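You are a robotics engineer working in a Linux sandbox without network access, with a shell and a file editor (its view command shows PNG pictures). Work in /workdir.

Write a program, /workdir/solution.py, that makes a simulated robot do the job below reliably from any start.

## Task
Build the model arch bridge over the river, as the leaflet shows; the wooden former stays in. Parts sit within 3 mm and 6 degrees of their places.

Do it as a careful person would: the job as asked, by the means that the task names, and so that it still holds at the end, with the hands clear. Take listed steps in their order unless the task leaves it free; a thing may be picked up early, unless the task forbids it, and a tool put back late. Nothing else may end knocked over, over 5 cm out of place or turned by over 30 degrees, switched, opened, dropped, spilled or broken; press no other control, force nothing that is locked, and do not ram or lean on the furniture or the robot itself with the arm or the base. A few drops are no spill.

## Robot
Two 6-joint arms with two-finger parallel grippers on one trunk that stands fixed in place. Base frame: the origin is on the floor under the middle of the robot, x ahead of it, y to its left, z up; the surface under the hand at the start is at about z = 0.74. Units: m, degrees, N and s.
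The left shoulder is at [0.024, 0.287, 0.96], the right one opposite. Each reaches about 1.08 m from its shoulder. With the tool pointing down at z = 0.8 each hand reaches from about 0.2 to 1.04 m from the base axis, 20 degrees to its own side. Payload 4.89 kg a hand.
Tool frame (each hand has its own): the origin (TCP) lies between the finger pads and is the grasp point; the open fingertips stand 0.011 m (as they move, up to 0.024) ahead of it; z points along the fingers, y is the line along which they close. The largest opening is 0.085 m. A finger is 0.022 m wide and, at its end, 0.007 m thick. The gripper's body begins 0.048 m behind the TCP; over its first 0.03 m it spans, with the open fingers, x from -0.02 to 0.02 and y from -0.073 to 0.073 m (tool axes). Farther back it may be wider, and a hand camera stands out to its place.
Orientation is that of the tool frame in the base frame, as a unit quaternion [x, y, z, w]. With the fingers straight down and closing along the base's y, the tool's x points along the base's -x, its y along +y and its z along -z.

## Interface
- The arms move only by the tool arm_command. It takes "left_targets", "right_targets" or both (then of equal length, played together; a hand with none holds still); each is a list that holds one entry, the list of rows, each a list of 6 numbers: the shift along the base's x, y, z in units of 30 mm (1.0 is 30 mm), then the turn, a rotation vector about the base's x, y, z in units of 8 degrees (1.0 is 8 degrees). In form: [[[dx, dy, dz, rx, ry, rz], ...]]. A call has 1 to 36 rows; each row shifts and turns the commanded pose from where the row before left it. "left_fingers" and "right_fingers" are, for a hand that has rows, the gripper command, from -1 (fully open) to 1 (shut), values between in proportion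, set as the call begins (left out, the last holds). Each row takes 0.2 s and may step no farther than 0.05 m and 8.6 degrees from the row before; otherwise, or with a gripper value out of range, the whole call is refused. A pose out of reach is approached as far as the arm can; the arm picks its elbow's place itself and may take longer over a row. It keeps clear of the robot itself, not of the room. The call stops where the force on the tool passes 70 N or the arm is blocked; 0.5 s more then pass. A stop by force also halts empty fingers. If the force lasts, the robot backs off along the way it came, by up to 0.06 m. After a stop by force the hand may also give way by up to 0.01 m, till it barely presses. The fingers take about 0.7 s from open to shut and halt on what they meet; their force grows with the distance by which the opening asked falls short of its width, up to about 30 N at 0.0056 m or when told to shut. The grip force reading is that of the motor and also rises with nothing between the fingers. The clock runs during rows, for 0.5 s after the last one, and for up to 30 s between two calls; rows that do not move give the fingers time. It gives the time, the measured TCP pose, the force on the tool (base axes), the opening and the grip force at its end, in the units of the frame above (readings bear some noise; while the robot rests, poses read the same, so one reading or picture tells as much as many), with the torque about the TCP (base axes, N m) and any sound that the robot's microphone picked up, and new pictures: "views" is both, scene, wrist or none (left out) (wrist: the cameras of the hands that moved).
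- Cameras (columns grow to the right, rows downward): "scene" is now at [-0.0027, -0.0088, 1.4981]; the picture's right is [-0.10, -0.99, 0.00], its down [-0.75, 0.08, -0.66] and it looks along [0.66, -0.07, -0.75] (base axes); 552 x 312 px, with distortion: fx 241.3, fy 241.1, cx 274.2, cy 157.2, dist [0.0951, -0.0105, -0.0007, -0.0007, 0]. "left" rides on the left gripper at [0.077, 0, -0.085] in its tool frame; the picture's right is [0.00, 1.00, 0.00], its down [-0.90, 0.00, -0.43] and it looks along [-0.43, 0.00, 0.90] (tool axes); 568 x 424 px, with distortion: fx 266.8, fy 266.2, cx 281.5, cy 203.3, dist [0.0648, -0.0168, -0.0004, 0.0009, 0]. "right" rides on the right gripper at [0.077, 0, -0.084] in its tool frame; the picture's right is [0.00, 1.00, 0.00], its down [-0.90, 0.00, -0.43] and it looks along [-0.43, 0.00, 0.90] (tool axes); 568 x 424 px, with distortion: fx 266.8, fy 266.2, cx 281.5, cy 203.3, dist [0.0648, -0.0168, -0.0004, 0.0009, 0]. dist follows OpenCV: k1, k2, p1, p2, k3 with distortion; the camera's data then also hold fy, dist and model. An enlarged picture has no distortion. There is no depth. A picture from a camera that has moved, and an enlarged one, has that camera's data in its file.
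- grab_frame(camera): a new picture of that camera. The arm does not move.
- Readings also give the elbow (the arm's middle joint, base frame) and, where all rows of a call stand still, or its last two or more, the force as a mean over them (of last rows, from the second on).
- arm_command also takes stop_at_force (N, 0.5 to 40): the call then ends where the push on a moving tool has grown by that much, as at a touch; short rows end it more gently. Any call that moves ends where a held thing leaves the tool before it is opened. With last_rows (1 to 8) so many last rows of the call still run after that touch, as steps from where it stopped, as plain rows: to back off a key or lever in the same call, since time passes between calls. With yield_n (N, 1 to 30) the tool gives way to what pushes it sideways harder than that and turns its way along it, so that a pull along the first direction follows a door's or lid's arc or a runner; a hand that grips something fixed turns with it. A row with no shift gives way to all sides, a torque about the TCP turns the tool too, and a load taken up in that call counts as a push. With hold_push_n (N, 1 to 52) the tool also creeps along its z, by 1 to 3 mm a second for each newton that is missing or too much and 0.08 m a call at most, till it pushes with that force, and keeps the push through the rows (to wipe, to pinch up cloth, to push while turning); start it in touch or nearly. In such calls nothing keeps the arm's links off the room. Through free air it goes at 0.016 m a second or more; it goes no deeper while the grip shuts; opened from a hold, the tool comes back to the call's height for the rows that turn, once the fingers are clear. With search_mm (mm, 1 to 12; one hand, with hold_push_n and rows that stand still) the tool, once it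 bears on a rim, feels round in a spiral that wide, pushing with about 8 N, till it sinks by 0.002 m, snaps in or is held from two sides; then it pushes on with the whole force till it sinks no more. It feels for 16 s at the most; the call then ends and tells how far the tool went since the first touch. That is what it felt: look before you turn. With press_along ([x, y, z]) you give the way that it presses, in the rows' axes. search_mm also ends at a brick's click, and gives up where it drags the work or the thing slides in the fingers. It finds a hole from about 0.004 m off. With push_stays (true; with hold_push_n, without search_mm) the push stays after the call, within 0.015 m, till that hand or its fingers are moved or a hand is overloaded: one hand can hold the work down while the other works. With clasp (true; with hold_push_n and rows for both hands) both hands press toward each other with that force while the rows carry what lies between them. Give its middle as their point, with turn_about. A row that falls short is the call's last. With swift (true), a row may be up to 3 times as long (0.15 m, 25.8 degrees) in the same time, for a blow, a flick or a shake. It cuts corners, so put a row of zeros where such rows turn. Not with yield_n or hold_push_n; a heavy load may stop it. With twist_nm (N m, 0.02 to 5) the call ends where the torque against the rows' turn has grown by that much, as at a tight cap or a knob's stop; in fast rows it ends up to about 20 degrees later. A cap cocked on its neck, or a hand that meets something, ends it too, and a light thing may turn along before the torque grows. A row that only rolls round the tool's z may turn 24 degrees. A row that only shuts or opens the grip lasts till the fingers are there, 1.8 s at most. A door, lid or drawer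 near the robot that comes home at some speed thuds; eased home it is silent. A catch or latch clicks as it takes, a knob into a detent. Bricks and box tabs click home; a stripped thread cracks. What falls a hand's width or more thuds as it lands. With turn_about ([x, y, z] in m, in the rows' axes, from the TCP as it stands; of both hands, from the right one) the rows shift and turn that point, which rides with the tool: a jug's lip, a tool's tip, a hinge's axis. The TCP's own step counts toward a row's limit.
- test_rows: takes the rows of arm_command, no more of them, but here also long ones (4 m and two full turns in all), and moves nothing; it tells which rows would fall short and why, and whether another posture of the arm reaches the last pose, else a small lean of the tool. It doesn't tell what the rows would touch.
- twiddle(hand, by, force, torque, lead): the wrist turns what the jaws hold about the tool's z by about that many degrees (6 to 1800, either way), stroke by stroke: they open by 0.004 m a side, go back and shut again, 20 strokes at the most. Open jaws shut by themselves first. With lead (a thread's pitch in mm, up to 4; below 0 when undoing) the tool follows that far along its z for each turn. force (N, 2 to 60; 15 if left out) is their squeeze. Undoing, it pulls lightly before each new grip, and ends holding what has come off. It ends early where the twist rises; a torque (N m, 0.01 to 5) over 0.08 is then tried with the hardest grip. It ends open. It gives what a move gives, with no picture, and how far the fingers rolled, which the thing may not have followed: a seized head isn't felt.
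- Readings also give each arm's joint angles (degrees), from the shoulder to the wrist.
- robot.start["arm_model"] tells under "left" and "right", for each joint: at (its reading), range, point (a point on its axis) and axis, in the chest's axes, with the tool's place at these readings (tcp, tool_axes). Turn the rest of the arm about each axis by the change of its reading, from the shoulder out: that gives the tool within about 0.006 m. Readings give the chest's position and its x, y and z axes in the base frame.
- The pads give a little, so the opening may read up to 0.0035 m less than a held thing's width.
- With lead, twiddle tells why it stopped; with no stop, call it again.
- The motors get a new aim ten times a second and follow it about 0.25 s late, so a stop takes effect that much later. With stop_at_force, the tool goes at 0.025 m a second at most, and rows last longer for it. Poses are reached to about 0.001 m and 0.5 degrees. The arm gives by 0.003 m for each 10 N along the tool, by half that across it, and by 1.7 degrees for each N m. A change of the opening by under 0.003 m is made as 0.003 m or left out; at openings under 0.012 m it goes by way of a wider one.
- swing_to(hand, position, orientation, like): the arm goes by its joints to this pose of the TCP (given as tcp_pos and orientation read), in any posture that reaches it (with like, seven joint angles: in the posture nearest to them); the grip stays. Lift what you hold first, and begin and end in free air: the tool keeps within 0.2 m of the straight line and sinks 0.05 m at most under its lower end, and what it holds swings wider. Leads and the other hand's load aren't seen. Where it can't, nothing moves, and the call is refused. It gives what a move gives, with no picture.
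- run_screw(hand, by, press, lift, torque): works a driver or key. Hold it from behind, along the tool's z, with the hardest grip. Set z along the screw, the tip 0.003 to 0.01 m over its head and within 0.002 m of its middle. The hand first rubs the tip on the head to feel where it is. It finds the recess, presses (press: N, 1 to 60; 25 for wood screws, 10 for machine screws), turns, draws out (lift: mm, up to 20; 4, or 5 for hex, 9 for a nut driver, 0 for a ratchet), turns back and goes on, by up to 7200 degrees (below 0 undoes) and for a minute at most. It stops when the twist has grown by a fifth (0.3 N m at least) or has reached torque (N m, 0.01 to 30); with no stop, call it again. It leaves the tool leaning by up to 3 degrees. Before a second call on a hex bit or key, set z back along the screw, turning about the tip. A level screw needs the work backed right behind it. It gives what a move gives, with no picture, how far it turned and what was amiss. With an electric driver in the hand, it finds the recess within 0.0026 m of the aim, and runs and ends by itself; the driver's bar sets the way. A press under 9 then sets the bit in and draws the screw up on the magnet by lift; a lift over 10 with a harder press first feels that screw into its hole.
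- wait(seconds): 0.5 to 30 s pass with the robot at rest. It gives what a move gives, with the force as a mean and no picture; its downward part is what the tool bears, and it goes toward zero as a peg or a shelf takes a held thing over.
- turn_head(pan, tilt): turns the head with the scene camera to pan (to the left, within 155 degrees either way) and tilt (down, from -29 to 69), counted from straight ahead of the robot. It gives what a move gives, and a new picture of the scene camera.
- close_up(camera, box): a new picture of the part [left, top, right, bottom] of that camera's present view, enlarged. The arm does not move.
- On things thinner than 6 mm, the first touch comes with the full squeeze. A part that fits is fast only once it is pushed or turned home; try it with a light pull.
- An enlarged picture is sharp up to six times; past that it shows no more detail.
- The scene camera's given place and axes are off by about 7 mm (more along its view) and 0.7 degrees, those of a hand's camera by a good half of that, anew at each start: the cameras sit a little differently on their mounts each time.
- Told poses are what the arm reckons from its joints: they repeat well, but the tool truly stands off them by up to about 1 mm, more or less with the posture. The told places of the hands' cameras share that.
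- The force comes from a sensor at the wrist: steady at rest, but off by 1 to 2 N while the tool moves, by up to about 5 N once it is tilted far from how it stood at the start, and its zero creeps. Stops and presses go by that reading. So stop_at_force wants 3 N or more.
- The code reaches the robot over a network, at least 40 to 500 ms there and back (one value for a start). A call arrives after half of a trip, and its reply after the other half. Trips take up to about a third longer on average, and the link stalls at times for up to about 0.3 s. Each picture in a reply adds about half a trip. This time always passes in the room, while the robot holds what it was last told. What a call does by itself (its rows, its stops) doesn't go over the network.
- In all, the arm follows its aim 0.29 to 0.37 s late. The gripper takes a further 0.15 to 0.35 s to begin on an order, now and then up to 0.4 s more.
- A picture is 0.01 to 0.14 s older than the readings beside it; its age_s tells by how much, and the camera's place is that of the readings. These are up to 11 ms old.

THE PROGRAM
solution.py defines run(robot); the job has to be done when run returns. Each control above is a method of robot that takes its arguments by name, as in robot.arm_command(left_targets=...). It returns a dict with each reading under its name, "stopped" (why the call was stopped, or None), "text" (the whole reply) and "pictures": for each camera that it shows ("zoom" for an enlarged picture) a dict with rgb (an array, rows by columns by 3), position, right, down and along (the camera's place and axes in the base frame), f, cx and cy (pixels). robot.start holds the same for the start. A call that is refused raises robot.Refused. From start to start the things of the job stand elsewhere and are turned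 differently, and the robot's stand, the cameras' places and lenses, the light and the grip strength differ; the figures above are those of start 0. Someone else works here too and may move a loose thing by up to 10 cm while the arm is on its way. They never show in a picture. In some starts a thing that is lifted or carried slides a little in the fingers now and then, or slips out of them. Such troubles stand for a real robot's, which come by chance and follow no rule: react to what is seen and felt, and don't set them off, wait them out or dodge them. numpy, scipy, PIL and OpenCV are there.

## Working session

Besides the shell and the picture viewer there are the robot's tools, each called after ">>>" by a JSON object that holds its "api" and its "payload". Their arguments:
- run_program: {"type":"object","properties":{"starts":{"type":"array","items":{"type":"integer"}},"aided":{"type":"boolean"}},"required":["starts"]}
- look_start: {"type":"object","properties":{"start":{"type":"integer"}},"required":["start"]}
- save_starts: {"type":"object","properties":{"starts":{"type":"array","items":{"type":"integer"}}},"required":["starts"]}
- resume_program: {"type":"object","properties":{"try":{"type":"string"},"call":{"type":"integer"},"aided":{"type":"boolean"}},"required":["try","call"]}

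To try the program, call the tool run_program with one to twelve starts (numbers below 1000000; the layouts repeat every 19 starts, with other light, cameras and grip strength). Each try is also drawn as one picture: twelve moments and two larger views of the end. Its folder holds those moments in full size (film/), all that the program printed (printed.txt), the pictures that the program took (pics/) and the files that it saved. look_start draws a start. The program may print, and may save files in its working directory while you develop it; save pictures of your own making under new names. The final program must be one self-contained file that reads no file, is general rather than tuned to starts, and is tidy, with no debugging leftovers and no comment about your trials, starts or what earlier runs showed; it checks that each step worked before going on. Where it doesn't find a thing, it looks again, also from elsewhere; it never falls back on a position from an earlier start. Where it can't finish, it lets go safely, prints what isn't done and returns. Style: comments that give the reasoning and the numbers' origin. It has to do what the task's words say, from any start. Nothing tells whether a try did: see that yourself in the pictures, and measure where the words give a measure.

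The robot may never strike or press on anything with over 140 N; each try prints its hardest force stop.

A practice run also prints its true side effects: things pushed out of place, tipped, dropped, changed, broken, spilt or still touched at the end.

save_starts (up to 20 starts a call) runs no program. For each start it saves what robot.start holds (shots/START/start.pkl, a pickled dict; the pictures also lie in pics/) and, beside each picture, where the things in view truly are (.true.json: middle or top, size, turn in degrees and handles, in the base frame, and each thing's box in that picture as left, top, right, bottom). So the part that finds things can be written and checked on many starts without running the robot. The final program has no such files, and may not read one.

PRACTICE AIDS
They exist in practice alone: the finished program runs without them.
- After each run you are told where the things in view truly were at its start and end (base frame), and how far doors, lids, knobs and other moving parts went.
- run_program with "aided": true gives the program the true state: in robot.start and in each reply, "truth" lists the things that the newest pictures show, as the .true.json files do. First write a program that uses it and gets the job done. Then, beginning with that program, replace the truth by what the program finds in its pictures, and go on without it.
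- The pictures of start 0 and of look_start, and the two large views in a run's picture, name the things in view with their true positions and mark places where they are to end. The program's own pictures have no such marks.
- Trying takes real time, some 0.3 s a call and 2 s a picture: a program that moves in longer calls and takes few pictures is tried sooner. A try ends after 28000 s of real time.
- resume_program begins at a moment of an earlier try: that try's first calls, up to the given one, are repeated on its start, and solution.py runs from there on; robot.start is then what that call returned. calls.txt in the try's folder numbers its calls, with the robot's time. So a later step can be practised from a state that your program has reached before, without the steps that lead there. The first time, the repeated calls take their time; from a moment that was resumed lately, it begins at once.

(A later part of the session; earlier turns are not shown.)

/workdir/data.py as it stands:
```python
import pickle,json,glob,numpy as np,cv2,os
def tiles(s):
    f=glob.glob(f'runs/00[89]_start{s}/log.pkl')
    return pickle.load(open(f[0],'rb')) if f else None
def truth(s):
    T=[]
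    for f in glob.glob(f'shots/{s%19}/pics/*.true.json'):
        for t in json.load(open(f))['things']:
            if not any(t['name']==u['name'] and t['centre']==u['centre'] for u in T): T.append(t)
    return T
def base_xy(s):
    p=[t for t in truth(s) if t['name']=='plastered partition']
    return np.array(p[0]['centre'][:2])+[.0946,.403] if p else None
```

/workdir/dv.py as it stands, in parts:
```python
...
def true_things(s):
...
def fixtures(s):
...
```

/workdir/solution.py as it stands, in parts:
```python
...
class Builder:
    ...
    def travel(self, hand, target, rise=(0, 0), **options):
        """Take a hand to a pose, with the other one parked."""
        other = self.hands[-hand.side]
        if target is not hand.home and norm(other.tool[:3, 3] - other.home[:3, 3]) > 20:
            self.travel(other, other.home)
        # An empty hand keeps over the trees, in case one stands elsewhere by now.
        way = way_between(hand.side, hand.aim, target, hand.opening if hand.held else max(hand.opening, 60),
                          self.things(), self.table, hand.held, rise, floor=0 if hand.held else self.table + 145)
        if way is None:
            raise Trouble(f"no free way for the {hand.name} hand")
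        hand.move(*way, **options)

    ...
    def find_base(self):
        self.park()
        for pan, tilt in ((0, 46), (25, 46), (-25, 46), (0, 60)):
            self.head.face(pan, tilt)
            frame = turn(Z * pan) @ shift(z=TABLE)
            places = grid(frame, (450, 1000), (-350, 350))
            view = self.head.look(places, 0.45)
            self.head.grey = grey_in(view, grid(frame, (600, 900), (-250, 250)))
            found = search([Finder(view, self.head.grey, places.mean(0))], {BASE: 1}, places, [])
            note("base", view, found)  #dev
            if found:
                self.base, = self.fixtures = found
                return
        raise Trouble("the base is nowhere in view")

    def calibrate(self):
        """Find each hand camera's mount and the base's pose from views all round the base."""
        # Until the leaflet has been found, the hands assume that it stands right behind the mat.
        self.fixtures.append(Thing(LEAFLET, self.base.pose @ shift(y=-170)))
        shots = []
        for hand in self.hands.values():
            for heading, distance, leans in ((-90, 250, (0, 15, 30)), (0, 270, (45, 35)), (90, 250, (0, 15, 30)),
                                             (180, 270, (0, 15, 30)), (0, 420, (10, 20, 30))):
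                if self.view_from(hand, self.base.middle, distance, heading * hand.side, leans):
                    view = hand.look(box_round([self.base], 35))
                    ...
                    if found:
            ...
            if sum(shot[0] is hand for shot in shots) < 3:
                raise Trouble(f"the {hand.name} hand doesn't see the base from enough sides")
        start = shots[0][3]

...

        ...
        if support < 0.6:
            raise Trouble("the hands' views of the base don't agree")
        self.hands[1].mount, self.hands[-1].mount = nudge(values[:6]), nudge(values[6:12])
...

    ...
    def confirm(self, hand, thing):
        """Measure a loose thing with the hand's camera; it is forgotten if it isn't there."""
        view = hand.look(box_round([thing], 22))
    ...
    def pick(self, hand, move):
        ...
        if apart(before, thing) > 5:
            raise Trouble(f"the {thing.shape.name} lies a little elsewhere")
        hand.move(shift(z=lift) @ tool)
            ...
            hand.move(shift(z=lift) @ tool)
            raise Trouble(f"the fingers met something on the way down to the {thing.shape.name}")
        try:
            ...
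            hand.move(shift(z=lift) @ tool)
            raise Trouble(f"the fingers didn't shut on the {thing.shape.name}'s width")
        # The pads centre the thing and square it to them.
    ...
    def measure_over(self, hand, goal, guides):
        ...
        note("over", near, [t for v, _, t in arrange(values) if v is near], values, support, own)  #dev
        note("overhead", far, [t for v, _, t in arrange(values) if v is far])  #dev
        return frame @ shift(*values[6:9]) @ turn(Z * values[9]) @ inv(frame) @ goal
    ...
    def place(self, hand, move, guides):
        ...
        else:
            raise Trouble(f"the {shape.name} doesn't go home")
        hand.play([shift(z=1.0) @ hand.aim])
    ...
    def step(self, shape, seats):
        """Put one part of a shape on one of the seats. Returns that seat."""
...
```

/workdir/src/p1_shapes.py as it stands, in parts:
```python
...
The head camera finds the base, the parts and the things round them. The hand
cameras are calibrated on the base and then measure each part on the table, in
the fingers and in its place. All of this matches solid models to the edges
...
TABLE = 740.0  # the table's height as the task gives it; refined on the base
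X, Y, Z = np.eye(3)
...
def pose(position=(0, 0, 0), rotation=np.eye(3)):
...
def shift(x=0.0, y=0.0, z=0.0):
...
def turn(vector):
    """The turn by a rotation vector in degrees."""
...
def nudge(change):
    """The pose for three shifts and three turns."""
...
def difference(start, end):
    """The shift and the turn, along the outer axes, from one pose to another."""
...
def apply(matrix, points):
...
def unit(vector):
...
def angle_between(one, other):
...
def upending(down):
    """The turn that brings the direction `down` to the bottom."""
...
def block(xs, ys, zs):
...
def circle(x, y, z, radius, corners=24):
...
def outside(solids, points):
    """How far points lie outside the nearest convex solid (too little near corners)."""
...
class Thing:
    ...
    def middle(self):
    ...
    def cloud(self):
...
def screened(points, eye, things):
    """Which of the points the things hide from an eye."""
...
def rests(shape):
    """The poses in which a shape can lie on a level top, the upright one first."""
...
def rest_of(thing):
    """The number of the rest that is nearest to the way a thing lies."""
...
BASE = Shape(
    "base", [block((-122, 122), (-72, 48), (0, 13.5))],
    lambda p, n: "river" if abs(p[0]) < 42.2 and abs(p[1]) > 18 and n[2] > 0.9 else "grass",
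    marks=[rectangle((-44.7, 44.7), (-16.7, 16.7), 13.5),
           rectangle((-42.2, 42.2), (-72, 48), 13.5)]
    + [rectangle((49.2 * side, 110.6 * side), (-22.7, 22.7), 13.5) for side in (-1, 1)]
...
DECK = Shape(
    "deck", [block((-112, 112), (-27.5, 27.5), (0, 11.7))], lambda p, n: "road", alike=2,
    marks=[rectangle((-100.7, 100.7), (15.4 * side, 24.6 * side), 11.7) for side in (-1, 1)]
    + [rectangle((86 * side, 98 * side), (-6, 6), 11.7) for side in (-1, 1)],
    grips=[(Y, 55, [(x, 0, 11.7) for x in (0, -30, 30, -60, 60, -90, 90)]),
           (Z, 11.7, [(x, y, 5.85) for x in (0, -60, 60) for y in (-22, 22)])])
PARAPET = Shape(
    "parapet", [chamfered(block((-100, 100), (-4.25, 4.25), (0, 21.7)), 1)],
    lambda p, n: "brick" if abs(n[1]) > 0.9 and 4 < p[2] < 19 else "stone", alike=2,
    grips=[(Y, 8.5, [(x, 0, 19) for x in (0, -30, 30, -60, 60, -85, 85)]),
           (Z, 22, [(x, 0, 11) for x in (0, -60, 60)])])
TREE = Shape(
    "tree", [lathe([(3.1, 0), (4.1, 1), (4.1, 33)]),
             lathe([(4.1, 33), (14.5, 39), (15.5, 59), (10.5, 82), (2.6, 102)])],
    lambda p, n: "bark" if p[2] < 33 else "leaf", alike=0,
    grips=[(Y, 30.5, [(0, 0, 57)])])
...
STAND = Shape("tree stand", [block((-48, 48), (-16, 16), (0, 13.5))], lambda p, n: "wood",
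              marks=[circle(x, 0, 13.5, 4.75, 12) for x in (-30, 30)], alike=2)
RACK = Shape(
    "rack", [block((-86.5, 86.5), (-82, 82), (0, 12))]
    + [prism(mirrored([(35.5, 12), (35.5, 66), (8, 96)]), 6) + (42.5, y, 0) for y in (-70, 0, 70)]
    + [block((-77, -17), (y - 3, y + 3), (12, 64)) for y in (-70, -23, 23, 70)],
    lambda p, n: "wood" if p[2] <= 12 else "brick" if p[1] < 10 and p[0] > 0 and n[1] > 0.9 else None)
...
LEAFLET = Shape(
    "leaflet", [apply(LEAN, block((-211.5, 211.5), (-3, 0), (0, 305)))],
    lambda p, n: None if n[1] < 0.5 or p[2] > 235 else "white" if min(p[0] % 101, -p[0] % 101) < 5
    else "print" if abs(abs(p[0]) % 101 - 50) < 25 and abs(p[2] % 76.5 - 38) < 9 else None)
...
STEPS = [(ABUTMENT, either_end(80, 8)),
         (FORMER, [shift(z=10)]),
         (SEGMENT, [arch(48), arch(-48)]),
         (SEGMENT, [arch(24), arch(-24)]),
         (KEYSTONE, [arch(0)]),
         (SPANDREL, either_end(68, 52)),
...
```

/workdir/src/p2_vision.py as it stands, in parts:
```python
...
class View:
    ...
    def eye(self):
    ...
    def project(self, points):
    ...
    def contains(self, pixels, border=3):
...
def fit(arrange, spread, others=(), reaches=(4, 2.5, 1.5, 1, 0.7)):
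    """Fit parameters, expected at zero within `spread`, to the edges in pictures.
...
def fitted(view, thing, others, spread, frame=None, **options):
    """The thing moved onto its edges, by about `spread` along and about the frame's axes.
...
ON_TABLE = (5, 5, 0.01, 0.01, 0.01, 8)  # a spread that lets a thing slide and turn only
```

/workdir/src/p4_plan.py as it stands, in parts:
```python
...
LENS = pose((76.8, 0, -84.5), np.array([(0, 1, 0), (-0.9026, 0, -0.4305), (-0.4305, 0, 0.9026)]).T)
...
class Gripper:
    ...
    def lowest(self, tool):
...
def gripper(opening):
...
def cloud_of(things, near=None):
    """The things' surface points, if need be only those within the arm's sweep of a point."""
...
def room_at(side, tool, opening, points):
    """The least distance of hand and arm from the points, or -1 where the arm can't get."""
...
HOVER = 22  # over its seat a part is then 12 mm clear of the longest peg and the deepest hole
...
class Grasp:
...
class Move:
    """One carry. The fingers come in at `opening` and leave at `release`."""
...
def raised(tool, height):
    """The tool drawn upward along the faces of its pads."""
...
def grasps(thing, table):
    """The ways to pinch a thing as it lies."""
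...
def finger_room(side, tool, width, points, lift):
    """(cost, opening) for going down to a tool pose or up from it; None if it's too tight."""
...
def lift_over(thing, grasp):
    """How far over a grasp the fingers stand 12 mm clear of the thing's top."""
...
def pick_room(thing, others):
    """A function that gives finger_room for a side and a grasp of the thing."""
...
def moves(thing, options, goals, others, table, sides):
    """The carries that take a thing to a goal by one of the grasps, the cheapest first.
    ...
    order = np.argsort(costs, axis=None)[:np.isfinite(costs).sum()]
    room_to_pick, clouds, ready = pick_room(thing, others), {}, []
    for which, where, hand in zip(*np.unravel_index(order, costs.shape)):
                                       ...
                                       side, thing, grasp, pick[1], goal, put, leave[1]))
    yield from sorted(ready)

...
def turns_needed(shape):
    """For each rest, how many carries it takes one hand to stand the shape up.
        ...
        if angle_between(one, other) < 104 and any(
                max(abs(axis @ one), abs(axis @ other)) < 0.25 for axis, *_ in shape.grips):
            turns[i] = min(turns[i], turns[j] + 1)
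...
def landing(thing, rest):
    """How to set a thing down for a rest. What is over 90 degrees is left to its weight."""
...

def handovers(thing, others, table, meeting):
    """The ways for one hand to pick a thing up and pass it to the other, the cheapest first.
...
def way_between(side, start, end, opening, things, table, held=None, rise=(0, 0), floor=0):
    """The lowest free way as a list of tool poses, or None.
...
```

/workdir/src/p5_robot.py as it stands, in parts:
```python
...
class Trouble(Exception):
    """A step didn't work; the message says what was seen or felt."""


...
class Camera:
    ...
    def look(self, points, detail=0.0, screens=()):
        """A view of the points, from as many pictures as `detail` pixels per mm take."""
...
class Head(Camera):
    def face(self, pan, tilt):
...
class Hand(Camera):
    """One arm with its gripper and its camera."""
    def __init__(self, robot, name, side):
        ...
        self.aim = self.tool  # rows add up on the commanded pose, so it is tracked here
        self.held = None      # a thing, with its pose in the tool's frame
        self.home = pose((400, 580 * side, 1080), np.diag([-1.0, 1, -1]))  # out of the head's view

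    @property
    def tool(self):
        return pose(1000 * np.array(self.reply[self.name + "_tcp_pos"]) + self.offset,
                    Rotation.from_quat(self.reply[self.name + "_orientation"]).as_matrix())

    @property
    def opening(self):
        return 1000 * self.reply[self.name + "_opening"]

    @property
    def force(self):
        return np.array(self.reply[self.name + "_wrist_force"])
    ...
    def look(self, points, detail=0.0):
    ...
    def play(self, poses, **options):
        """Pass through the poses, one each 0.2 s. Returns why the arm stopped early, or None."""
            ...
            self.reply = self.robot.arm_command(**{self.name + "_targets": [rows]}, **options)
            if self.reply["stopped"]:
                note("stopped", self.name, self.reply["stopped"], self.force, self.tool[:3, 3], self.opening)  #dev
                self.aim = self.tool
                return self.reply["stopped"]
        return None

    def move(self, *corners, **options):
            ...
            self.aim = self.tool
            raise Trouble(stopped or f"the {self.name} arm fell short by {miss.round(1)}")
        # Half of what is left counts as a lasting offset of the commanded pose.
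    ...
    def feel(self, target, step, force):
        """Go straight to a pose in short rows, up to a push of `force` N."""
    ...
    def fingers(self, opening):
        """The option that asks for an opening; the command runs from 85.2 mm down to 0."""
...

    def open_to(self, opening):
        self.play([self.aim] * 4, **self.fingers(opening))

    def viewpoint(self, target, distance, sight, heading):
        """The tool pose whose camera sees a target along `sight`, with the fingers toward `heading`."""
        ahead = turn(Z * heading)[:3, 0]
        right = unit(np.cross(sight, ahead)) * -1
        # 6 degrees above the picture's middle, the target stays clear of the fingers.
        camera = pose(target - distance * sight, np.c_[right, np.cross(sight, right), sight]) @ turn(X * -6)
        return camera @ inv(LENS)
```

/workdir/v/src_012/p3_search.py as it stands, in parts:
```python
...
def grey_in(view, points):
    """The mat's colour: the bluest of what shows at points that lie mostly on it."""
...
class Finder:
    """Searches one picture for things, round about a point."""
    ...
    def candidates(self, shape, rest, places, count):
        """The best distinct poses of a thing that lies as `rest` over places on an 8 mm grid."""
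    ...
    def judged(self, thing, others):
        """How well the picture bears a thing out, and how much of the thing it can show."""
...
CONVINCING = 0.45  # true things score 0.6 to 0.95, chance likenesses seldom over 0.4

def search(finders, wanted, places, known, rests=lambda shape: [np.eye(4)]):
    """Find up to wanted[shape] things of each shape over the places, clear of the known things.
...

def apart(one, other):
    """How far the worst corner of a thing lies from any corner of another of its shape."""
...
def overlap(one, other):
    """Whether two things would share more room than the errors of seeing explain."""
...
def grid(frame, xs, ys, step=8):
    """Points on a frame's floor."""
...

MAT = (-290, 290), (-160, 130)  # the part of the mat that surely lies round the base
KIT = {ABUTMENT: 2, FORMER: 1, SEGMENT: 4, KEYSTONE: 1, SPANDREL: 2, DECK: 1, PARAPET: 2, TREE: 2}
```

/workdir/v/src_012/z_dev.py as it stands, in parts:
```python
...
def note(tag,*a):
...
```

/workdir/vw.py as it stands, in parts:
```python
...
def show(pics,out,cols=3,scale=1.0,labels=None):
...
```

```bash
cd /workdir && python3 - <<'E'
p='src/p4_plan.py';s=open(p).read()
s=s.replace("""                max(abs(axis @ one), abs(axis @ other)) < 0.25 for axis, *_ in shape.grips):""","""                abs(axis @ one) < 0.6 and abs(axis @ other) < 0.25 for axis, *_ in shape.grips):""")
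open(p,'w').write(s)

p='src/p5_robot.py';s=open(p).read()
s=s.replace('''    """A step didn't work; the message says what was seen or felt."""
''','''    """A step didn't work. The message says what was seen or felt, `site` where things may have moved."""

    def __init__(self, message, site=None):
        super().__init__(message)
        self.site = site
''')
s=s.replace('''        self.held = None      # a thing, with its pose in the tool's frame
''','''        self.held = None      # a thing, with its pose in the tool's frame
        self.width = 0.0      # the opening at which the fingers shut on it
''')
s=s.replace('''    @property
    def screen(self):''','''    @property
    def parked(self):
        return norm(self.tool[:3, 3] - self.home[:3, 3]) < 20

    @property
    def load(self):
        """The held thing, with its pose in the room."""
        return Thing(self.held.shape, self.tool @ self.held.pose)

    @property
    def screen(self):''')
s=s.replace('''            if self.reply["stopped"]:
                note("stopped", self.name, self.reply["stopped"], self.force, self.tool[:3, 3], self.opening)  #dev
                self.aim = self.tool
                return self.reply["stopped"]
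        return None
''','''            stopped = self.reply["stopped"]
            if stopped:
                note("stopped", self.name, stopped[:70], self.force, self.tool[:3, 3], self.opening)  #dev
                self.aim = self.tool
            if self.held and (self.opening < self.width - 4 or "left the tool" in (stopped or "")):
                lost, self.held = self.load, None
                raise Trouble(f"the {lost.shape.name} is no longer in the fingers", lost.middle)
            if stopped:
                return stopped
        return None
''')
s=s.replace('''            raise Trouble(stopped or f"the {self.name} arm fell short by {miss.round(1)}")''','''            raise Trouble(stopped or f"the {self.name} arm fell short by {miss.round(1)}", self.tool[:3, 3])''')
s=s.replace('''    def open_to(self, opening):
        self.play([self.aim] * 4, **self.fingers(opening))
''','''    def open_to(self, opening):
        self.held = None
        self.play([self.aim] * 4, **self.fingers(opening))

    def grip(self, shape, grasp, tool):
        """Shut on a thing for which the hand should be at `tool`. False if the width is wrong."""
        self.open_to(0)
        note("shut", self.opening, grasp.width, self.force, difference(tool, self.tool))  #dev
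        if abs(self.opening - grasp.width) < 4:
            # The pads centre the thing between them; along them it keeps the arm's miss.
            miss = (inv(self.tool) @ tool)[:3, 3] * (1, 0, 1)
            self.held, self.width = Thing(shape, shift(*miss) @ grasp.grip), self.opening
        return self.held is not None
''')
open(p,'w').write(s)

p='src/p3_search.py';s=open(p).read()
a=s.index("def search(");b=s.index("def apart(")
s=s[:a]+'''def refitted(finders, thing, others):
    """Each picture's own fit of a thing, since the cameras disagree by a mm or two."""
    return [fitted(finder.view, thing, others, np.multiply(ON_TABLE, 0.4), reaches=(3, 2, 1))
            for finder in finders]


def verdict(finders, copies, others):
    """How well the pictures bear out their fits of a thing, and how many whole views of it they add up to."""
    scores, seen = np.array([finder.judged(copy, others) for finder, copy in zip(finders, copies)]).T
    return scores @ seen / max(seen.sum(), np.sqrt(seen.sum()), 1e-3), seen.sum()


def search(finders, wanted, places, known, fallen=False):
    """Find up to wanted[shape] things of each shape over the places, clear of the known things.

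    Each picture makes offers and all pictures judge them. The finders come sharpest first.
    """
    offers = []
    for finder in finders:
        shown = places[finder.view.contains(finder.view.project(places))]
        for shape, number in wanted.items() if len(shown) else ():
            for rest in rests(shape) if fallen else [np.eye(4)]:
                for thing in finder.candidates(shape, rest, shown, 2 * number + 3):
                    if not any(overlap(thing, other) for other in known):
                        thing = fitted(finder.view, thing, known, ON_TABLE, reaches=(5, 3, 2, 1))
                        if finder.judged(thing, known)[0] > 0.3 and not any(
                                other.shape is shape and apart(thing, other) < 4 for other in offers):
                            offers.append(thing)
    copies = {thing: refitted(finders, thing, known) for thing in offers}
    for thing in offers:
        thing.score = verdict(finders, copies[thing], known)[0]
    found = []
    while offers:
        # Big things go first: a corner of one can pass for a small thing, but not the other way.
        best = max(offers, key=lambda thing: (thing.score - 0.35) * np.sqrt(thing.shape.radius))
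        offers.remove(best)
        if best.score > CONVINCING and sum(thing.shape is best.shape for thing in found) < wanted[best.shape]:
            found.append(best)
            offers = [thing for thing in offers if not overlap(thing, best)]
            for thing in offers:
                if norm(thing.middle - best.middle) < best.shape.radius + 150:
                    thing.score = verdict(finders, copies[thing], known + found)[0]
    return found


'''+s[b:]
open(p,'w').write(s)
E
cat > src/p6_job.py <<'E'


# ------------------------------------------------------------ the workplace

def box_round(things, margin):
    corners = np.vstack([thing.corners for thing in things])
    return (corners[:, None] + margin * np.vstack([np.eye(3), -np.eye(3)])).reshape(-1, 3)


class Workplace:
    """What stands where, and how the robot gets about and finds that out."""

    def __init__(self, robot):
        self.head = Head(robot, "scene")
        self.hands = {1: Hand(robot, "left", 1), -1: Hand(robot, "right", -1)}
        self.base = None
        self.fixtures, self.loose, self.built = [], [], []

    @property
    def table(self):
        return self.base.pose[2, 3] if self.base else TABLE

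    def things(self, but=None):
        return [thing for thing in self.fixtures + self.loose + self.built if thing is not but]

    def missing(self):
        counts = {shape: number - sum(thing.shape is shape for thing in self.loose + self.built)
                  for shape, number in KIT.items()}
        return {shape: number for shape, number in counts.items() if number > 0}

    def travel(self, hand, target, opening=None, rise=(0, 0)):
        """Take a hand to a pose. The other one is parked first, unless it holds something."""
        other, things = self.hands[-hand.side], self.things()
        if other.held:
            things += [other.load, Thing(gripper(other.opening).shape, other.tool)]
        elif target is not hand.home:
            self.park(other)
        # An empty hand keeps over the trees, in case one stands elsewhere by now.
        way = way_between(hand.side, hand.aim, target, max(hand.opening, opening or 0), things, self.table,
                          hand.held, rise, floor=0 if hand.held else self.table + 145)
        if way is None:
            raise Trouble(f"no free way for the {hand.name} hand")
        hand.move(*way, **(hand.fingers(opening) if opening else {}))

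    def park(self, *hands):
        for hand in hands or self.hands.values():
            if not hand.parked:
                self.travel(hand, hand.home)

    def view_from(self, hand, target, distance, heading, leans, aside=0.0):
        """Bring a hand's camera over a target, at the first lean that the arm can reach."""
        outward, points = unit((target - (60, 420 * hand.side, 0)) * (1, 1, 0)), cloud_of(self.things())
        for lean, swing in itertools.product(leans, (0, 20, -20, 40, -40)):
            sight = unit(outward * np.tan(np.radians(lean)) + Y * aside - Z)
            tool = hand.viewpoint(target, distance, sight, heading + swing)
            if room_at(hand.side, tool, 85, points) > 25 and gripper(85).lowest(tool) > self.table + 125:
                self.travel(hand, tool, 85)
                return True
        return False

    def find_base(self):
        self.park()
        for pan, tilt in ((0, 46), (25, 46), (-25, 46), (0, 60)):
            self.head.face(pan, tilt)
            frame = turn(Z * pan) @ shift(z=TABLE)
            places = grid(frame, (450, 1000), (-350, 350))
            view = self.head.look(places, 0.45)
            self.head.grey = grey_in(view, grid(frame, (600, 900), (-250, 250)))
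            found = search([Finder(view, self.head.grey, places.mean(0))], {BASE: 1}, places, [])
            note("base", view, found)  #dev
            if found:
                self.base, = self.fixtures = found
                return
        raise Trouble("the base is nowhere in view")

    def calibrate(self):
        """Find each hand camera's mount and the base's pose from views all round the base."""
        # Until the leaflet has been found, the hands assume that it stands right behind the mat.
        self.fixtures.append(Thing(LEAFLET, self.base.pose @ shift(y=-170)))
        places, shots = grid(self.base.pose, (-40, 40), (-40, 40)), []
        for hand in self.hands.values():
            for heading, distance, leans in ((-90, 250, (0, 15, 30)), (0, 270, (45, 35)), (90, 250, (0, 15, 30)),
                                             (180, 270, (0, 15, 30)), (0, 420, (10, 20, 30))):
                if self.view_from(hand, self.base.middle, distance, heading * hand.side, leans):
                    view = hand.look(box_round([self.base], 35))
                    hand.grey = grey_in(view, grid(self.base.pose, (-170, 170), (-120, 100)))
                    guesses = Finder(view, hand.grey, self.base.middle).candidates(BASE, np.eye(4), places, 3)
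                    seen = max((fitted(view, guess, [], (6, 6, 6, 1, 1, 3), reaches=(8, 5, 3, 2, 1))
                                for guess in guesses), key=lambda thing: thing.score)
                    note("calibrate", view, [seen], seen.score)  #dev
                    if seen.score > 0.6:
                        shots.append((hand, view, view.camera, seen.middle))
            if sum(shot[0] is hand for shot in shots) < 3:
                raise Trouble(f"the {hand.name} hand doesn't see the base from enough sides")
        start = shift(*(np.mean([shot[3] for shot in shots], axis=0) - self.base.middle) * (1, 1, 0)) @ self.base.pose

        def arrange(values):
            base = Thing(BASE, start @ shift(*values[12:15]) @ turn(Z * values[15]))
            mounts = {1: nudge(values[:6]), -1: nudge(values[6:12])}
            return [(view, shift(*hand.side * values[16:]) @ told @ mounts[hand.side], base)
                    for hand, view, told, _ in shots]

        # Two mounts, the base, and half of what the arms differ by. The spreads
        # of mounts and arms are the robot's own figures.
        values, support = fit(arrange, [3, 3, 5, 0.5, 0.5, 0.5] * 2 + [5, 5, 1, 1] + [0.5] * 3,
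                              reaches=(8, 6, 4, 2.5, 1.5, 1, 0.7))
        note("mounts", values, support, arrange(values)[0][2].middle, difference(np.eye(4), arrange(values)[0][2].pose)[5])  #dev
        if support < 0.6:
            raise Trouble("the hands' views of the base don't agree")
        for hand, mount in ((self.hands[1], values[:6]), (self.hands[-1], values[6:12])):
            hand.mount, hand.offset = nudge(mount), hand.side * values[16:]
            hand.aim = shift(*hand.offset) @ hand.aim
        seen, self.base.pose = self.base.pose, arrange(values)[0][2].pose
        self.head.mount = inv(self.head.told()) @ self.base.pose @ inv(seen) @ self.head.told()

    def hand_finder(self, side, about, heading=0, aside=0.0, size=250):
        """A list with a finder for a hand's picture of the table round a point, empty if out of reach."""
        hand, about = self.hands[side], np.r_[about[:2], self.table]
        if not self.view_from(hand, about, 180 + size, heading, (0, 10, 20, 30, 40), aside):
            return []
        view = hand.look(grid(pose(about), (-size, size), (-size, size), size), 280 / size)
        return [Finder(view, hand.grey, about)]

    def head_finder(self, points, detail):
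        """A list with a finder for the head's picture of the points, corrected on the base."""
        self.park()
        view = self.head.look(np.vstack([points, box_round([self.base], 20)]), detail)
        camera = view.camera
        values, _ = fit(lambda values: [(view, camera @ nudge(values), self.base)],
                        [4, 4, 6, 0.4, 0.4, 0.4], self.built)
        self.head.mount = self.head.mount @ nudge(values)
        return [Finder(view, self.head.grey, self.base.middle)]

    def whole_finder(self):
        return self.head_finder(apply(self.base.pose, block((-520, 380), (-270, 340), (0, 110))), 0.8)

    def survey(self):
        """Find the fixtures and the parts, which all stand upright at first."""
        frame = self.base.pose
        finders = [finder for side in (-1, 1) for finder in self.hand_finder(side, apply(frame, (170 * side, 20, 0)))]
        finders += self.whole_finder()
        self.fixtures = [self.base]
        self.fixtures += search(finders[-1:], {LEAFLET: 1}, grid(frame, (-200, 200), (-280, -120)), self.fixtures)
        self.fixtures += search(finders[-1:], {RACK: 1, STAND: 1}, grid(frame, (-520, 380), (-150, 150)), self.fixtures)
        self.loose = search(finders, KIT, grid(frame, *WORKPLACE), self.fixtures)
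        for finder in finders:  #dev
            note("survey", finder.view, self.things())  #dev

    def find_missing(self, finders, places):
        if self.missing() and finders:
            found = search(finders, self.missing(), places, self.things(), fallen=True)
            note("missing", finders[0].view, found, [rest_of(thing) for thing in found])  #dev
            self.loose += found

    def search_all_over(self):
        """Look for missing parts with the head, then with the hands: behind, beside and before the base."""
        frame = self.base.pose
        whole = self.whole_finder()
        self.find_missing(whole, grid(frame, *WORKPLACE))
        for (x, y, heading), side in itertools.product(((100, -120, -90), (260, 0, 90), (130, 220, 0)), (1, -1)):
            if self.missing():
                about = apply(frame, (x * side, y, 0))
                self.find_missing(self.hand_finder(side, about, heading * side) + whole,
                                  grid(pose(about), (-220, 220), (-220, 220)))

    def take_stock(self, site):
        """Check the parts round a place where something may have moved, and look for missing ones."""
        site = np.r_[site[:2], self.table]
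        side, square = 1 if site[1] > 0 else -1, grid(pose(site), (-200, 200), (-200, 200))
        # Two views from either side see past the bridge and give depth.
        finders = self.hand_finder(side, site, 0, -0.35 * side, 200) + self.hand_finder(-side, site, 0, 0.35 * side, 200)
        finders += self.head_finder(np.vstack([square, square + 110 * Z]), 1.1)
        for finder in finders:  #dev
            note("stock", finder.view, self.things())  #dev
        self.find_missing(finders, square)
        known = len(self.things())
        for thing in self.loose + self.built:
            others = self.things(thing)
            copies = refitted(finders, thing, others)
            score, seen = verdict(finders, copies, others)
            note("recheck", thing.shape.name, thing in self.built, score, seen, [round(apart(thing, copy), 1) for copy in copies])  #dev
            if seen > 0.7 and score < 0.3:
                (self.loose if thing in self.loose else self.built).remove(thing)
        if len(self.things()) < known:
            self.find_missing(finders, square)
        if self.missing():
            self.search_all_over()


# ----------------------------------------------------------------- the job

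class Builder(Workplace):
    def __init__(self, robot):
        super().__init__(robot)
        self.steps = []    # (shape, seats in the room)
        self.setbacks = 0  # troubles since the last part was seated
        self.random = np.random.default_rng(0)

    def open_steps(self):
        """The steps that aren't done, each with its empty seats."""
        steps = [(shape, [seat for seat in seats if not any(thing.pose is seat for thing in self.built)])
                 for shape, seats in self.steps]
        return [step for step in steps if step[1]]

    # -- choosing a carry

    def options(self, thing):
        """A thing's grasps and the hands for it. After setbacks, chance brings other choices up."""
        found, scatter = grasps(thing, self.table), 3 * np.clip(self.setbacks - 1, 0, 4)
        for grasp in found:
            grasp.cost += self.random.uniform(0, scatter)
        return found, [(1.5 * hand.parked + self.random.uniform(0, scatter), side)
                       for side, hand in self.hands.items()]

    def first(self, offers, others, accept=lambda move: True):
        """The first of the offered moves that has a free way, trying each side and goal once."""
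        tried = set()
        for move in itertools.islice(offers, 300):
            if (move.side, id(move.goal)) in tried or len(tried) > 8:
                continue
            tried.add((move.side, id(move.goal)))
            start = self.hands[move.side].aim if move.grasp.tool is None else move.grasp.tool
            if way_between(move.side, start, shift(z=HOVER) @ move.put, move.grasp.width,
                           [thing for thing in others if thing is not move.thing], self.table,
                           Thing(move.thing.shape, move.grasp.grip), (25, 3)) and accept(move):
                return move
        return None

    def to_seat(self, things, seats, others, options=None):
        goals, offers = [(0, seat) for seat in seats], []
        for thing in things:
            found, sides = options or self.options(thing)
            offers.append(moves(thing, found, goals, [other for other in others if other is not thing], self.table, sides))
        return self.first(heapq.merge(*offers), others)

    def free_spots(self, thing, others):
        """(cost, point) for the roomiest spots on the table before the base."""
        places = grid(self.base.pose, (-260, 260), (40, 280), 20)
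        places = places[(places[:, 0] > 430) & (norm((places - thing.middle)[:, :2], axis=1) > 40)]
        room = KDTree(cloud_of(others)[:, :2]).query(places[:, :2])[0]
        costs = (thing.shape.radius + 90 - room).clip(0) / 6 + norm(places - thing.middle, axis=1) / 100
        spots = []
        for k in np.argsort(costs):
            if len(spots) < 5 and all(norm(places[k] - spot) > 70 for _, spot in spots):
                spots.append((costs[k], places[k]))
        return spots

    def to_table(self, thing, most_turns, others, options=None, accept=lambda move: True):
        """A carry to a free spot that leaves the thing as near to upright as can be."""
        shape, near = thing.shape, KDTree(cloud_of(others)[:, :2])
        found, sides = options or self.options(thing)
        for turns in sorted(set(turns_needed(shape))):
            if turns > most_turns:
                break
            goals = []
            for rest in itertools.compress(rests(shape), np.equal(turns_needed(shape), turns)):
                yaws = range(0, 360, 30) if turns or shape.alike else [0]
                for (cost, spot), yaw in itertools.product(self.free_spots(thing, others), yaws):
                    goal = Thing(shape, pose(spot) @ turn(Z * yaw) @ landing(thing, rest))
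                    if (near.query(goal.cloud[::10, :2])[0].min() > 20
                            and abs(apply(inv(self.base.pose), goal.corners)[:, 0]).max() < 300):
                        goals.append((cost, goal.pose))
            move = self.first(moves(thing, found, goals, others, self.table, sides), others, accept)
            if move:
                return move
        return None

    def onward(self, thing, seats, others):
        """An action that seats a thing or brings it nearer to upright, or None."""
        turns = turns_needed(thing.shape)[rest_of(thing)]
        move = self.to_seat([thing], seats, others)
        if np.isinf(turns) and not move:
            for _, spot in self.free_spots(thing, others):
                for plan in handovers(thing, others, self.table, spot):
                    return functools.partial(self.hand_over, thing, *plan)
            return None
        move = move or self.to_table(thing, turns - 1, others)
        return move and functools.partial(self.carry, move)

    def aside(self, thing, accept=lambda move: True):
        """An action that takes a thing to a free spot, or None."""
        move = self.to_table(thing, np.inf, self.things(thing), accept=accept)
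        return move and functools.partial(self.carry, move)

    def choices(self, shape, seats):
        """What could be done next for a step, the best first; None for what turns out not to work."""
        parts = [thing for thing in self.loose if thing.shape is shape]
        # Whatever has fallen on the model comes off first, the topmost before the rest.
        for thing in sorted(self.loose, key=lambda thing: -thing.middle[2]):
            if (outside(BASE.solids, apply(inv(self.base.pose), thing.cloud) * (1, 1, 0) + 6 * Z) < -3).any():
                yield thing in parts and self.onward(thing, seats, self.things(thing))
                yield self.aside(thing)
        move = self.to_seat(parts, seats, self.things())
        yield move and functools.partial(self.carry, move)
        for thing in parts:
            yield self.onward(thing, seats, self.things(thing))
        for thing in parts:
            yield self.aside(thing, lambda move: self.onward(Thing(shape, move.goal), seats, self.things(thing)))
        for thing in parts:
            sites = np.array([thing.middle] + [seat[:3, 3] for seat in seats])
            distance = {other: KDTree(sites).query(other.cloud)[0].min() for other in self.loose if other is not thing}
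            neighbours = [other for other in sorted(distance, key=distance.get) if distance[other] < 150]
            # The nearest neighbours are thought away one after the other, till that helps.
            for count in range(1, min(len(neighbours), 5) + 1):
                rest = [other for other in self.things(thing) if other not in neighbours[:count]]
                if self.onward(thing, seats, rest) or self.to_table(thing, np.inf, rest):
                    yield self.aside(neighbours[count - 1])
                    break

    # -- one carry

    def confirm(self, hand, thing):
        """Measure a loose thing with the hand's camera; it is forgotten if it isn't there."""
        view = hand.look(box_round([thing], 22))
        finder, others = Finder(view, hand.grey, thing.middle), self.things(thing)
        seen = fitted(view, thing, others, ON_TABLE)
        score = finder.judged(seen, others)[0]
        note("confirm", view, [seen], score, seen.score, difference(thing.pose, seen.pose)[[0, 1, 5]])  #dev
        if score < 0.4 or seen.score < 0.55:
            self.loose.remove(thing)
            raise Trouble(f"the {thing.shape.name} isn't where it was thought to be", thing.middle)
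        upright_tree = not thing.shape.alike and not rest_of(thing)
        thing.pose = shift(*seen.middle - thing.middle) @ thing.pose if upright_tree else seen.pose

    def pick(self, hand, thing, grasp, opening):
        lift, before = lift_over(thing, grasp), Thing(thing.shape, thing.pose)
        self.travel(hand, raised(grasp.tool, lift), opening)
        self.confirm(hand, thing)
        if apart(before, thing) > 5:
            raise Trouble(f"the {thing.shape.name} lies a little elsewhere")
        tool = thing.pose @ inv(before.pose) @ grasp.tool
        hand.move(raised(tool, lift))
        if hand.feel(tool, 4, 12):
            hand.move(raised(tool, lift))
            raise Trouble(f"the fingers met something on the way down to the {thing.shape.name}", thing.middle)
        self.loose.remove(thing)
        if not hand.grip(thing.shape, grasp, tool):
            hand.open_to(opening)
            hand.move(raised(tool, lift))
            raise Trouble(f"the fingers didn't shut on the {thing.shape.name}'s width", thing.middle)

    def measure_grip(self, hand, goal, guides):
        """Measure how the held thing sits, and its guides in the same pictures. Returns the corrected goal."""
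        shape, tool, grip = hand.held.shape, hand.tool, hand.held.pose
        both = [hand.load, Thing(shape, goal)]
        near = hand.look(box_round(both, 30))
        far = self.head.look(box_round(both, 45), screens=[hand.screen])
        frame, far_camera = pose(goal[:3, 3]), far.camera
        rest = [thing for thing in self.things() if thing not in guides]

        def offset(values):
            return frame @ shift(*values[6:9]) @ turn(Z * values[9]) @ inv(frame)

        def arrange(values, start):
            shown = [Thing(shape, tool @ nudge(values) @ start)]
            shown += [Thing(thing.shape, offset(values) @ thing.pose) for thing in guides]
            return ([(near, near.camera, thing) for thing in shown]
                    + [(far, offset(values) @ far_camera @ shift(*values[10:]), thing) for thing in shown])

        def agreement(place, views):
            return np.array([fitted(view, Thing(shape, tool @ place), self.things(), [0.01] * 6, reaches=(1,)).score
                             for view in views]) @ (0.7, 0.3)

        # The pads let a thing slide along them and turn about their axis. Its
        # weight does most of that, so the tries spread downward.
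        free = [2, 0.8, 2, 0.4, 3, 0.4] if shape.alike else [2, 0.8, 2, 1.5, 3, 1.5]
        down = unit(-tool[2, :3] * (1, 0, 1))
        slides = sorted(itertools.product((0, 5, 10), (0, -5, 5), (0, -7, 7, -14, 14)), key=norm)
        best, start = 0, grip
        for sunk, across, angle in slides:
            guess = shift(*sunk * down + across * np.cross(Y, down)) @ turn(Y * angle) @ grip
            values, _ = fit(lambda values: [(view, view.camera, Thing(shape, tool @ nudge(values) @ guess))
                                            for view in (near, far)], free, self.things())
            score = agreement(nudge(values) @ guess, (near, far)) - 0.002 * norm((sunk, across, angle))
            if score > best:
                best, start = score, nudge(values) @ guess
            if best > 0.85:
                break
        values, support = fit(lambda values: arrange(values, start), free + [1.2, 1.2, 0.6, 0.3] + [1] * 3,
                              rest, reaches=(3, 2, 1.5, 1, 0.7))
        hand.held = Thing(shape, nudge(values) @ start)
        note("over", near, [t for v, _, t in arrange(values, start) if v is near], difference(grip, hand.held.pose), values[6:], support, best, agreement(hand.held.pose, (near, far)), slides.index((sunk, across, angle)))  #dev
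        note("overhead", far, [t for v, _, t in arrange(values, start) if v is far])  #dev
        return offset(values) @ goal

    def lower(self, hand, put, beyond):
        """Lower the held thing until it bears. Returns how far it stays above its place."""
        hand.move(shift(z=HOVER - 8) @ put)
        free = hand.force
        hand.feel(shift(z=-beyond) @ put, 0.7, 10)
        note("seat", difference(put, hand.tool), hand.force - free)  #dev
        return hand.tool[2, 3] - put[2, 3]

    def let_go(self, hand, opening):
        hand.play([shift(z=1.0) @ hand.aim])  # takes most of the push off, so that nothing springs away
        hand.open_to(opening)
        hand.move(raised(hand.aim, HOVER + 25))

    def seat(self, hand, move):
        """Put the held part home in its seat, and check it there."""
        shape, place = hand.held.shape, move.put @ move.grasp.grip
        guides = [thing for thing in self.built if thing.shape is DECK] if shape is PARAPET else [self.base] + self.built
        points = cloud_of(self.things(), place[:3, 3])
        # The pockets take a part from 1.4 mm off; their rims stand 3.5 mm or more over the seats.
        for offset in ((0, 0), (0, 0), (1.5, 0), (-1.5, 0), (0, 1.5), (0, -1.5)):
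            put = shift(*offset) @ self.measure_grip(hand, place, guides) @ inv(hand.held.pose)
            if room_at(hand.side, place @ inv(hand.held.pose), move.release, points) < 0.5:
                raise Trouble(f"the {shape.name} has slid too far in the fingers to be seated")
            if self.lower(hand, put, 2.5) < 2:
                break
            hand.move(shift(z=HOVER) @ put)
        else:
            raise Trouble(f"the {shape.name} doesn't go home", place[:3, 3])
        self.let_go(hand, move.release)
        thing = Thing(shape, move.goal)
        view = hand.look(box_round([thing], 25))
        seen = fitted(view, thing, self.things(), (1.5, 1.5, 1, 3, 3, 3))
        note("placed", view, [seen], seen.score, seen.middle - thing.middle, difference(thing.pose, seen.pose)[3:])  #dev
        self.built.append(thing)
        if seen.score < 0.6 or norm((seen.middle - thing.middle)[:2]) > 2.8 or angle_between(seen.pose[:3, 2], thing.pose[:3, 2]) > 5:
            raise Trouble(f"the {shape.name} doesn't look right in its seat", thing.middle)
        self.setbacks = 0

    def set_down(self, hand, move):
        """Put the held thing on the table, and check it there."""
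        shape, place = hand.held.shape, move.put @ move.grasp.grip
        self.measure_grip(hand, place, [])
        self.lower(hand, place @ inv(hand.held.pose), 3)
        self.let_go(hand, move.release)
        thing = Thing(shape, place)
        thing.pose = pose(thing.middle) @ upending(-place[:3, :3] @ rests(shape)[rest_of(thing)][2, :3]
                                                   ) @ shift(*-thing.middle) @ place
        thing.pose = shift(z=self.table - thing.corners[:, 2].min()) @ thing.pose
        self.loose.append(thing)
        self.confirm(hand, thing)

    def carry(self, move):
        hand, seats = self.hands[move.side], [seat for _, seats in self.steps for seat in seats]
        note("move", move.thing.shape.name, hand.name, move.thing.middle, rest_of(move.thing), move.cost, "to", move.goal[:3, 3], move.grasp.tool is not None and move.grasp.tool[:3, 2], move.put[:3, 2], move.opening, move.release)  #dev
        if not hand.held:
            self.pick(hand, move.thing, move.grasp, move.opening)
        self.travel(hand, shift(z=HOVER) @ move.put @ move.grasp.grip @ inv(hand.held.pose), rise=(25, 3))
        (self.seat if any(move.goal is seat for seat in seats) else self.set_down)(hand, move)

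    def unload(self, hand, seats=()):
        """Bring what a hand holds to one of the seats if it can be done, or else to the table."""
        options = [Grasp(None, hand.held.pose, hand.width)], [(0, hand.side)]
        move = (self.to_seat([hand.load], seats, self.things(), options)
                or self.to_table(hand.load, np.inf, self.things(), options))
        if not move:
            raise Trouble(f"no place to put the {hand.held.shape.name} down")
        self.carry(move)

    def hand_over(self, thing, side, give, opening, place, take):
        """Pass a thing from hand to hand, which turns it about an axis that no single grasp can."""
        giver, taker, shape = self.hands[side], self.hands[-side], thing.shape
        note("handover", shape.name, giver.name, thing.middle, place[:3, 3], give.grip[:3, 3], take.grip[:3, 3])  #dev
        self.pick(giver, thing, give, opening)
        self.travel(giver, place @ inv(giver.held.pose), rise=(25, 0))
        self.measure_grip(giver, place, [])
        self.travel(taker, giver.load.pose @ inv(take.grip) @ shift(z=-80), take.width + 20)
        taker.move(taker.aim @ shift(z=40))
        giver.play([giver.aim])
        view = taker.look(box_round([giver.load], 20))
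        view.screens.append(giver.screen)
        seen = fitted(view, giver.load, [], (2, 2, 2, 2, 2, 2))
        note("taking", view, [seen], seen.score, difference(giver.load.pose, seen.pose))  #dev
        tool = seen.pose @ inv(take.grip)
        taker.move(tool @ shift(z=-40))
        if taker.feel(tool, 4, 10) or not taker.grip(shape, take, tool):
            taker.open_to(take.width + 20)
            taker.move(tool @ shift(z=-80))
            raise Trouble(f"the {taker.name} hand couldn't take the {shape.name} over")
        giver.open_to(give.width + 20)
        giver.move(giver.aim @ shift(z=-80))
        self.park(giver)
        needed, seats = self.open_steps()[0]
        self.unload(taker, seats if needed is shape else ())

    # -- the whole

    def advance(self, shape, seats):
        if not any(thing.shape is shape for thing in self.loose):
            self.search_all_over()
        action = next(filter(None, self.choices(shape, seats)), None)
        if not action:
            raise Trouble(f"no {shape.name} can be brought to its seat")
        action()

    def build(self):
        self.find_base()
        self.calibrate()
        self.survey()
        self.steps = [(shape, [self.base.pose @ seat for seat in seats]) for shape, seats in STEPS]
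        if self.missing():
            self.search_all_over()
        sites = []
        for _ in range(70):
            try:
                holders = [hand for hand in self.hands.values() if hand.held]
                if holders:
                    self.unload(holders[0])
                elif sites:
                    self.take_stock(sites.pop())
                elif self.open_steps():
                    self.advance(*self.open_steps()[0])
                    if not self.open_steps():
                        sites.append(self.base.middle)
                else:
                    break
            except Trouble as trouble:
                print(trouble)
                note("TROUBLE", trouble)  #dev
                sites += [] if trouble.site is None else [trouble.site]
                self.setbacks += 1
                if self.setbacks > 8:
                    break
        self.park()


def run(robot):
    builder = Builder(robot)
    builder.build()
    note("end", len(builder.built))  #dev
E
python3 - <<'E'
p='/workdir/src/p3_search.py';s=open(p).read()
s=s.replace("""MAT = (-290, 290), (-160, 130)  # the part of the mat that surely lies round the base
""","""WORKPLACE = (-420, 380), (-250, 340)  # round the base: from the rack to the table's end, and up to the leaflet
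""")
open(p,'w').write(s)
E
./build.sh
cat > t13.py <<'E'
# offline planner test: t13.py layouts...
from dv import *
import sys
class Fake:
    start=dict(pictures=dict(scene=0,left=0,right=0),left_tcp_pos=[.4,.58,1.08],right_tcp_pos=[.4,-.58,1.08],left_orientation=[0,1,0,0],right_orientation=[0,1,0,0])
def settle(shape,place):
    thing=Thing(shape,place)
    thing.pose = pose(thing.middle) @ upending(-place[:3, :3] @ rests(shape)[rest_of(thing)][2, :3]) @ shift(*-thing.middle) @ place
    thing.pose = shift(z=740 - thing.corners[:, 2].min()) @ thing.pose
    return thing
def simulate(fx,loose,stopat=None,built=0,hook=None):
    b=Builder(Fake());b.base=fx[0];b.fixtures=fx;b.loose=loose;b.steps=[(sh,[b.base.pose@x for x in se]) for sh,se in STEPS];o=[]
    tl=lambda T:round(float(angle_between(-T[2,:3],Z)))
    for k in range(40):
        if not b.open_steps(): break
        shape,seats=b.open_steps()[0]
        if hook: hook(b,shape,o)
        t1=time.time();a=next(filter(None,b.choices(shape,seats)),None);dt=time.time()-t1
        if not a:
            o.append(f'{shape.name[:4].upper()}:NONE({dt:.0f}s)');b.loose.remove([t for t in b.loose if t.shape is shape][0]);b.built.append(Thing(shape,seats[0]));continue
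        if a.func.__name__=='hand_over':
            t,side,give,op,place,take=a.args;b.loose.remove(t);o.append(f'{t.shape.name[:4]}:HO({dt:.0f}s)')
            h=b.hands[-side];h.aim=place@inv(take.grip);opt=[Grasp(None,take.grip,take.width)],[(0,-side)];T=Thing(t.shape,place)
            m=b.to_seat([T],seats,b.things(),opt) or b.to_table(T,np.inf,b.things(),opt)
            if not m: o.append('NOPUT');b.built.append(Thing(shape,seats[0]));continue
        elif a.func.__name__=='drag':
            t=a.args[0];t.pose=shift(*a.args[-1])@t.pose;o.append(f'{t.shape.name[:4]}:DRAG({dt:.0f}s)');continue
        else:
            m=a.args[0];b.loose.remove(m.thing)
        if any(m.goal is x for x in seats):
            b.built.append(Thing(shape,m.goal))
            if m.cost>13 or dt>15: o.append(f"{shape.name[:4]}:{'LR'[m.side<0]}{m.cost:.0f}/t{tl(m.grasp.tool) if m.grasp.tool is not None else '-'},{tl(m.put)}({dt:.0f}s)")
        else:
            t=settle(m.thing.shape,m.put@m.grasp.grip);b.loose.append(t);o.append(f'{t.shape.name[:4]}:T{rest_of(m.thing)}>{rest_of(t)}({dt:.0f}s)')
    return o
if __name__=='__main__':
    for s in map(int,sys.argv[1:]):
        t0=time.time();o=simulate(fixtures(s),true_things(s));print(s,f'{time.time()-t0:.0f}s',' '.join(o),flush=True)
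E
(timeout 560 python3 t13.py 0 4 7 12 1 2 3 > o1.txt 2>&1 &  timeout 560 python3 t13.py 18 14 5 6 8 > o2.txt 2>&1; wait); cat o1.txt o2.txt
```

```text
1844 solution.py
0 25s 
4 55s arch:L19/t6,18(1s) tree:L2/t0,0(20s) tree:R7/t12,12(21s)
7 50s span:T0>0(0s) tree:L2/t0,0(20s) tree:R7/t12,12(17s)
12 230s deck:L16/t12,12(3s) para:L13/t8,0(19s) PARA:NONE(22s) tree:R3/t0,0(82s) tree:T0>0(63s) tree:L4/t12,12(35s)
1 20s 
2 65s tree:L4/t12,12(36s)
3 26s keys:L13/t36,36(2s)
18 110s tree:L3/t0,0(26s) tree:T0>0(41s) tree:L4/t12,12(28s)
14 227s form:R14/t36,36(0s) DECK:NONE(1s) para:L20/t12,12(3s) tree:R8/t0,0(77s) TREE:NONE(132s)
5 31s keys:L14/t45,45(1s) deck:L15/t24,24(1s)
6 110s tree:R2/t0,0(52s) tree:L4/t12,12(26s)
8 50s tree:T0>0(0s) keys:L20/t36,36(1s) tree:L4/t12,12(27s)
```

```bash
cd /workdir && python3 - <<'E'
p='src/p4_plan.py';s=open(p).read()
a=s.index("    room_to_pick, clouds, ready = pick_room");b=s.index("    yield from sorted(ready)")
s=s[:a]+'''    room_to_pick, ready = pick_room(thing, others), []
    clouds = functools.lru_cache(None)(lambda *point: cloud_of(others, point))

    @functools.lru_cache(None)
    def room_to_put(side, width, point, put):
        put = np.reshape(put, (4, 4))
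        room = gripper(width).lowest(put) > table + 2 and finger_room(side, put, width, clouds(*point), HOVER + 25)
        # The hand's camera should see the seat.
        return room and (room[0] + 6 * screened(point + 12 * Z[None], (put @ LENS)[:3, 3] + HOVER * Z, others)[0], room[1])

    for which, where, hand in zip(*np.unravel_index(order, costs.shape)):
        cost, grasp, put = costs[which, where, hand], options[which], puts[which, where]
        goal, side = places[where][1], sides[hand][1]
        while ready and ready[0].cost <= cost:
            yield heapq.heappop(ready)
        pick = room_to_pick(side, grasp)
        leave = pick and room_to_put(side, grasp.width, tuple(goal[:3, 3]), tuple(put.round(3).flat))
        if leave:
            heapq.heappush(ready, Move(cost + pick[0] + leave[0], side, thing, grasp, pick[1], goal, put, leave[1]))
'''+s[b:]
open(p,'w').write(s)
E
cat > t16.py <<'E'
from dv import *
import sys
ims=[]
for s in map(int,sys.argv[1:]):
    im=np.full((420,560,3),255,np.uint8);fx=fixtures(s)
    f=lambda P:np.c_[280-(P[:,1]-fx[0].pose[1,3])*.55,420-(P[:,0]-380)*.55].round().astype(np.int32)
    for t in fx+true_things(s):
        P=t.corners
        if t.shape is LEAFLET: P=P[P[:,2]<760]
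        cv2.polylines(im,[cv2.convexHull(f(P))],True,(0,0,0) if t in fx else (0,150,0) if t.shape is TREE else (200,0,0),1)
    for side in (1,-1): cv2.circle(im,tuple(f(np.array([[60,420*side]]))[0]),int(925*.55),(0,0,255),1)
    ims.append(im);print(s,fx[0].pose[:2,3],[(t.shape.name[:4],apply(inv(fx[0].pose),t.middle)[:2].round()) for t in true_things(s) if t.shape in(DECK,PARAPET,TREE)],apply(inv(fx[0].pose),fx[3].pose[:3,3]))
show(ims,'v/o.png',2,1,sys.argv[1:])
E
python3 t16.py 7 12 14 18
```

```text
7 [805.6 -30. ] [('deck', array([ -79., -132.])), ('para', array([302., -39.])), ('para', array([-313.,   73.])), ('tree', array([-250., -156.])), ('tree', array([-73., 292.]))] [   8.08 -200.86    0.01]
12 [805.6  70. ] [('deck', array([   0., -135.])), ('para', array([34., 86.])), ('para', array([-11., -80.])), ('tree', array([-227., -118.])), ('tree', array([-156.,  229.]))] [ -22.98 -191.41   -0.  ]
14 [855.6 -80. ] [('deck', array([ -30., -144.])), ('para', array([299.,  -7.])), ('para', array([-304.,   -6.])), ('tree', array([-66., 110.])), ('tree', array([-44., 178.]))] [  -0.15 -204.47    0.  ]
18 [805.6 120. ] [('deck', array([ -28., -135.])), ('para', array([286., -13.])), ('para', array([-306.,  -75.])), ('tree', array([148., -56.])), ('tree', array([-256., -183.]))] [   0.8  -204.68    0.  ]
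```

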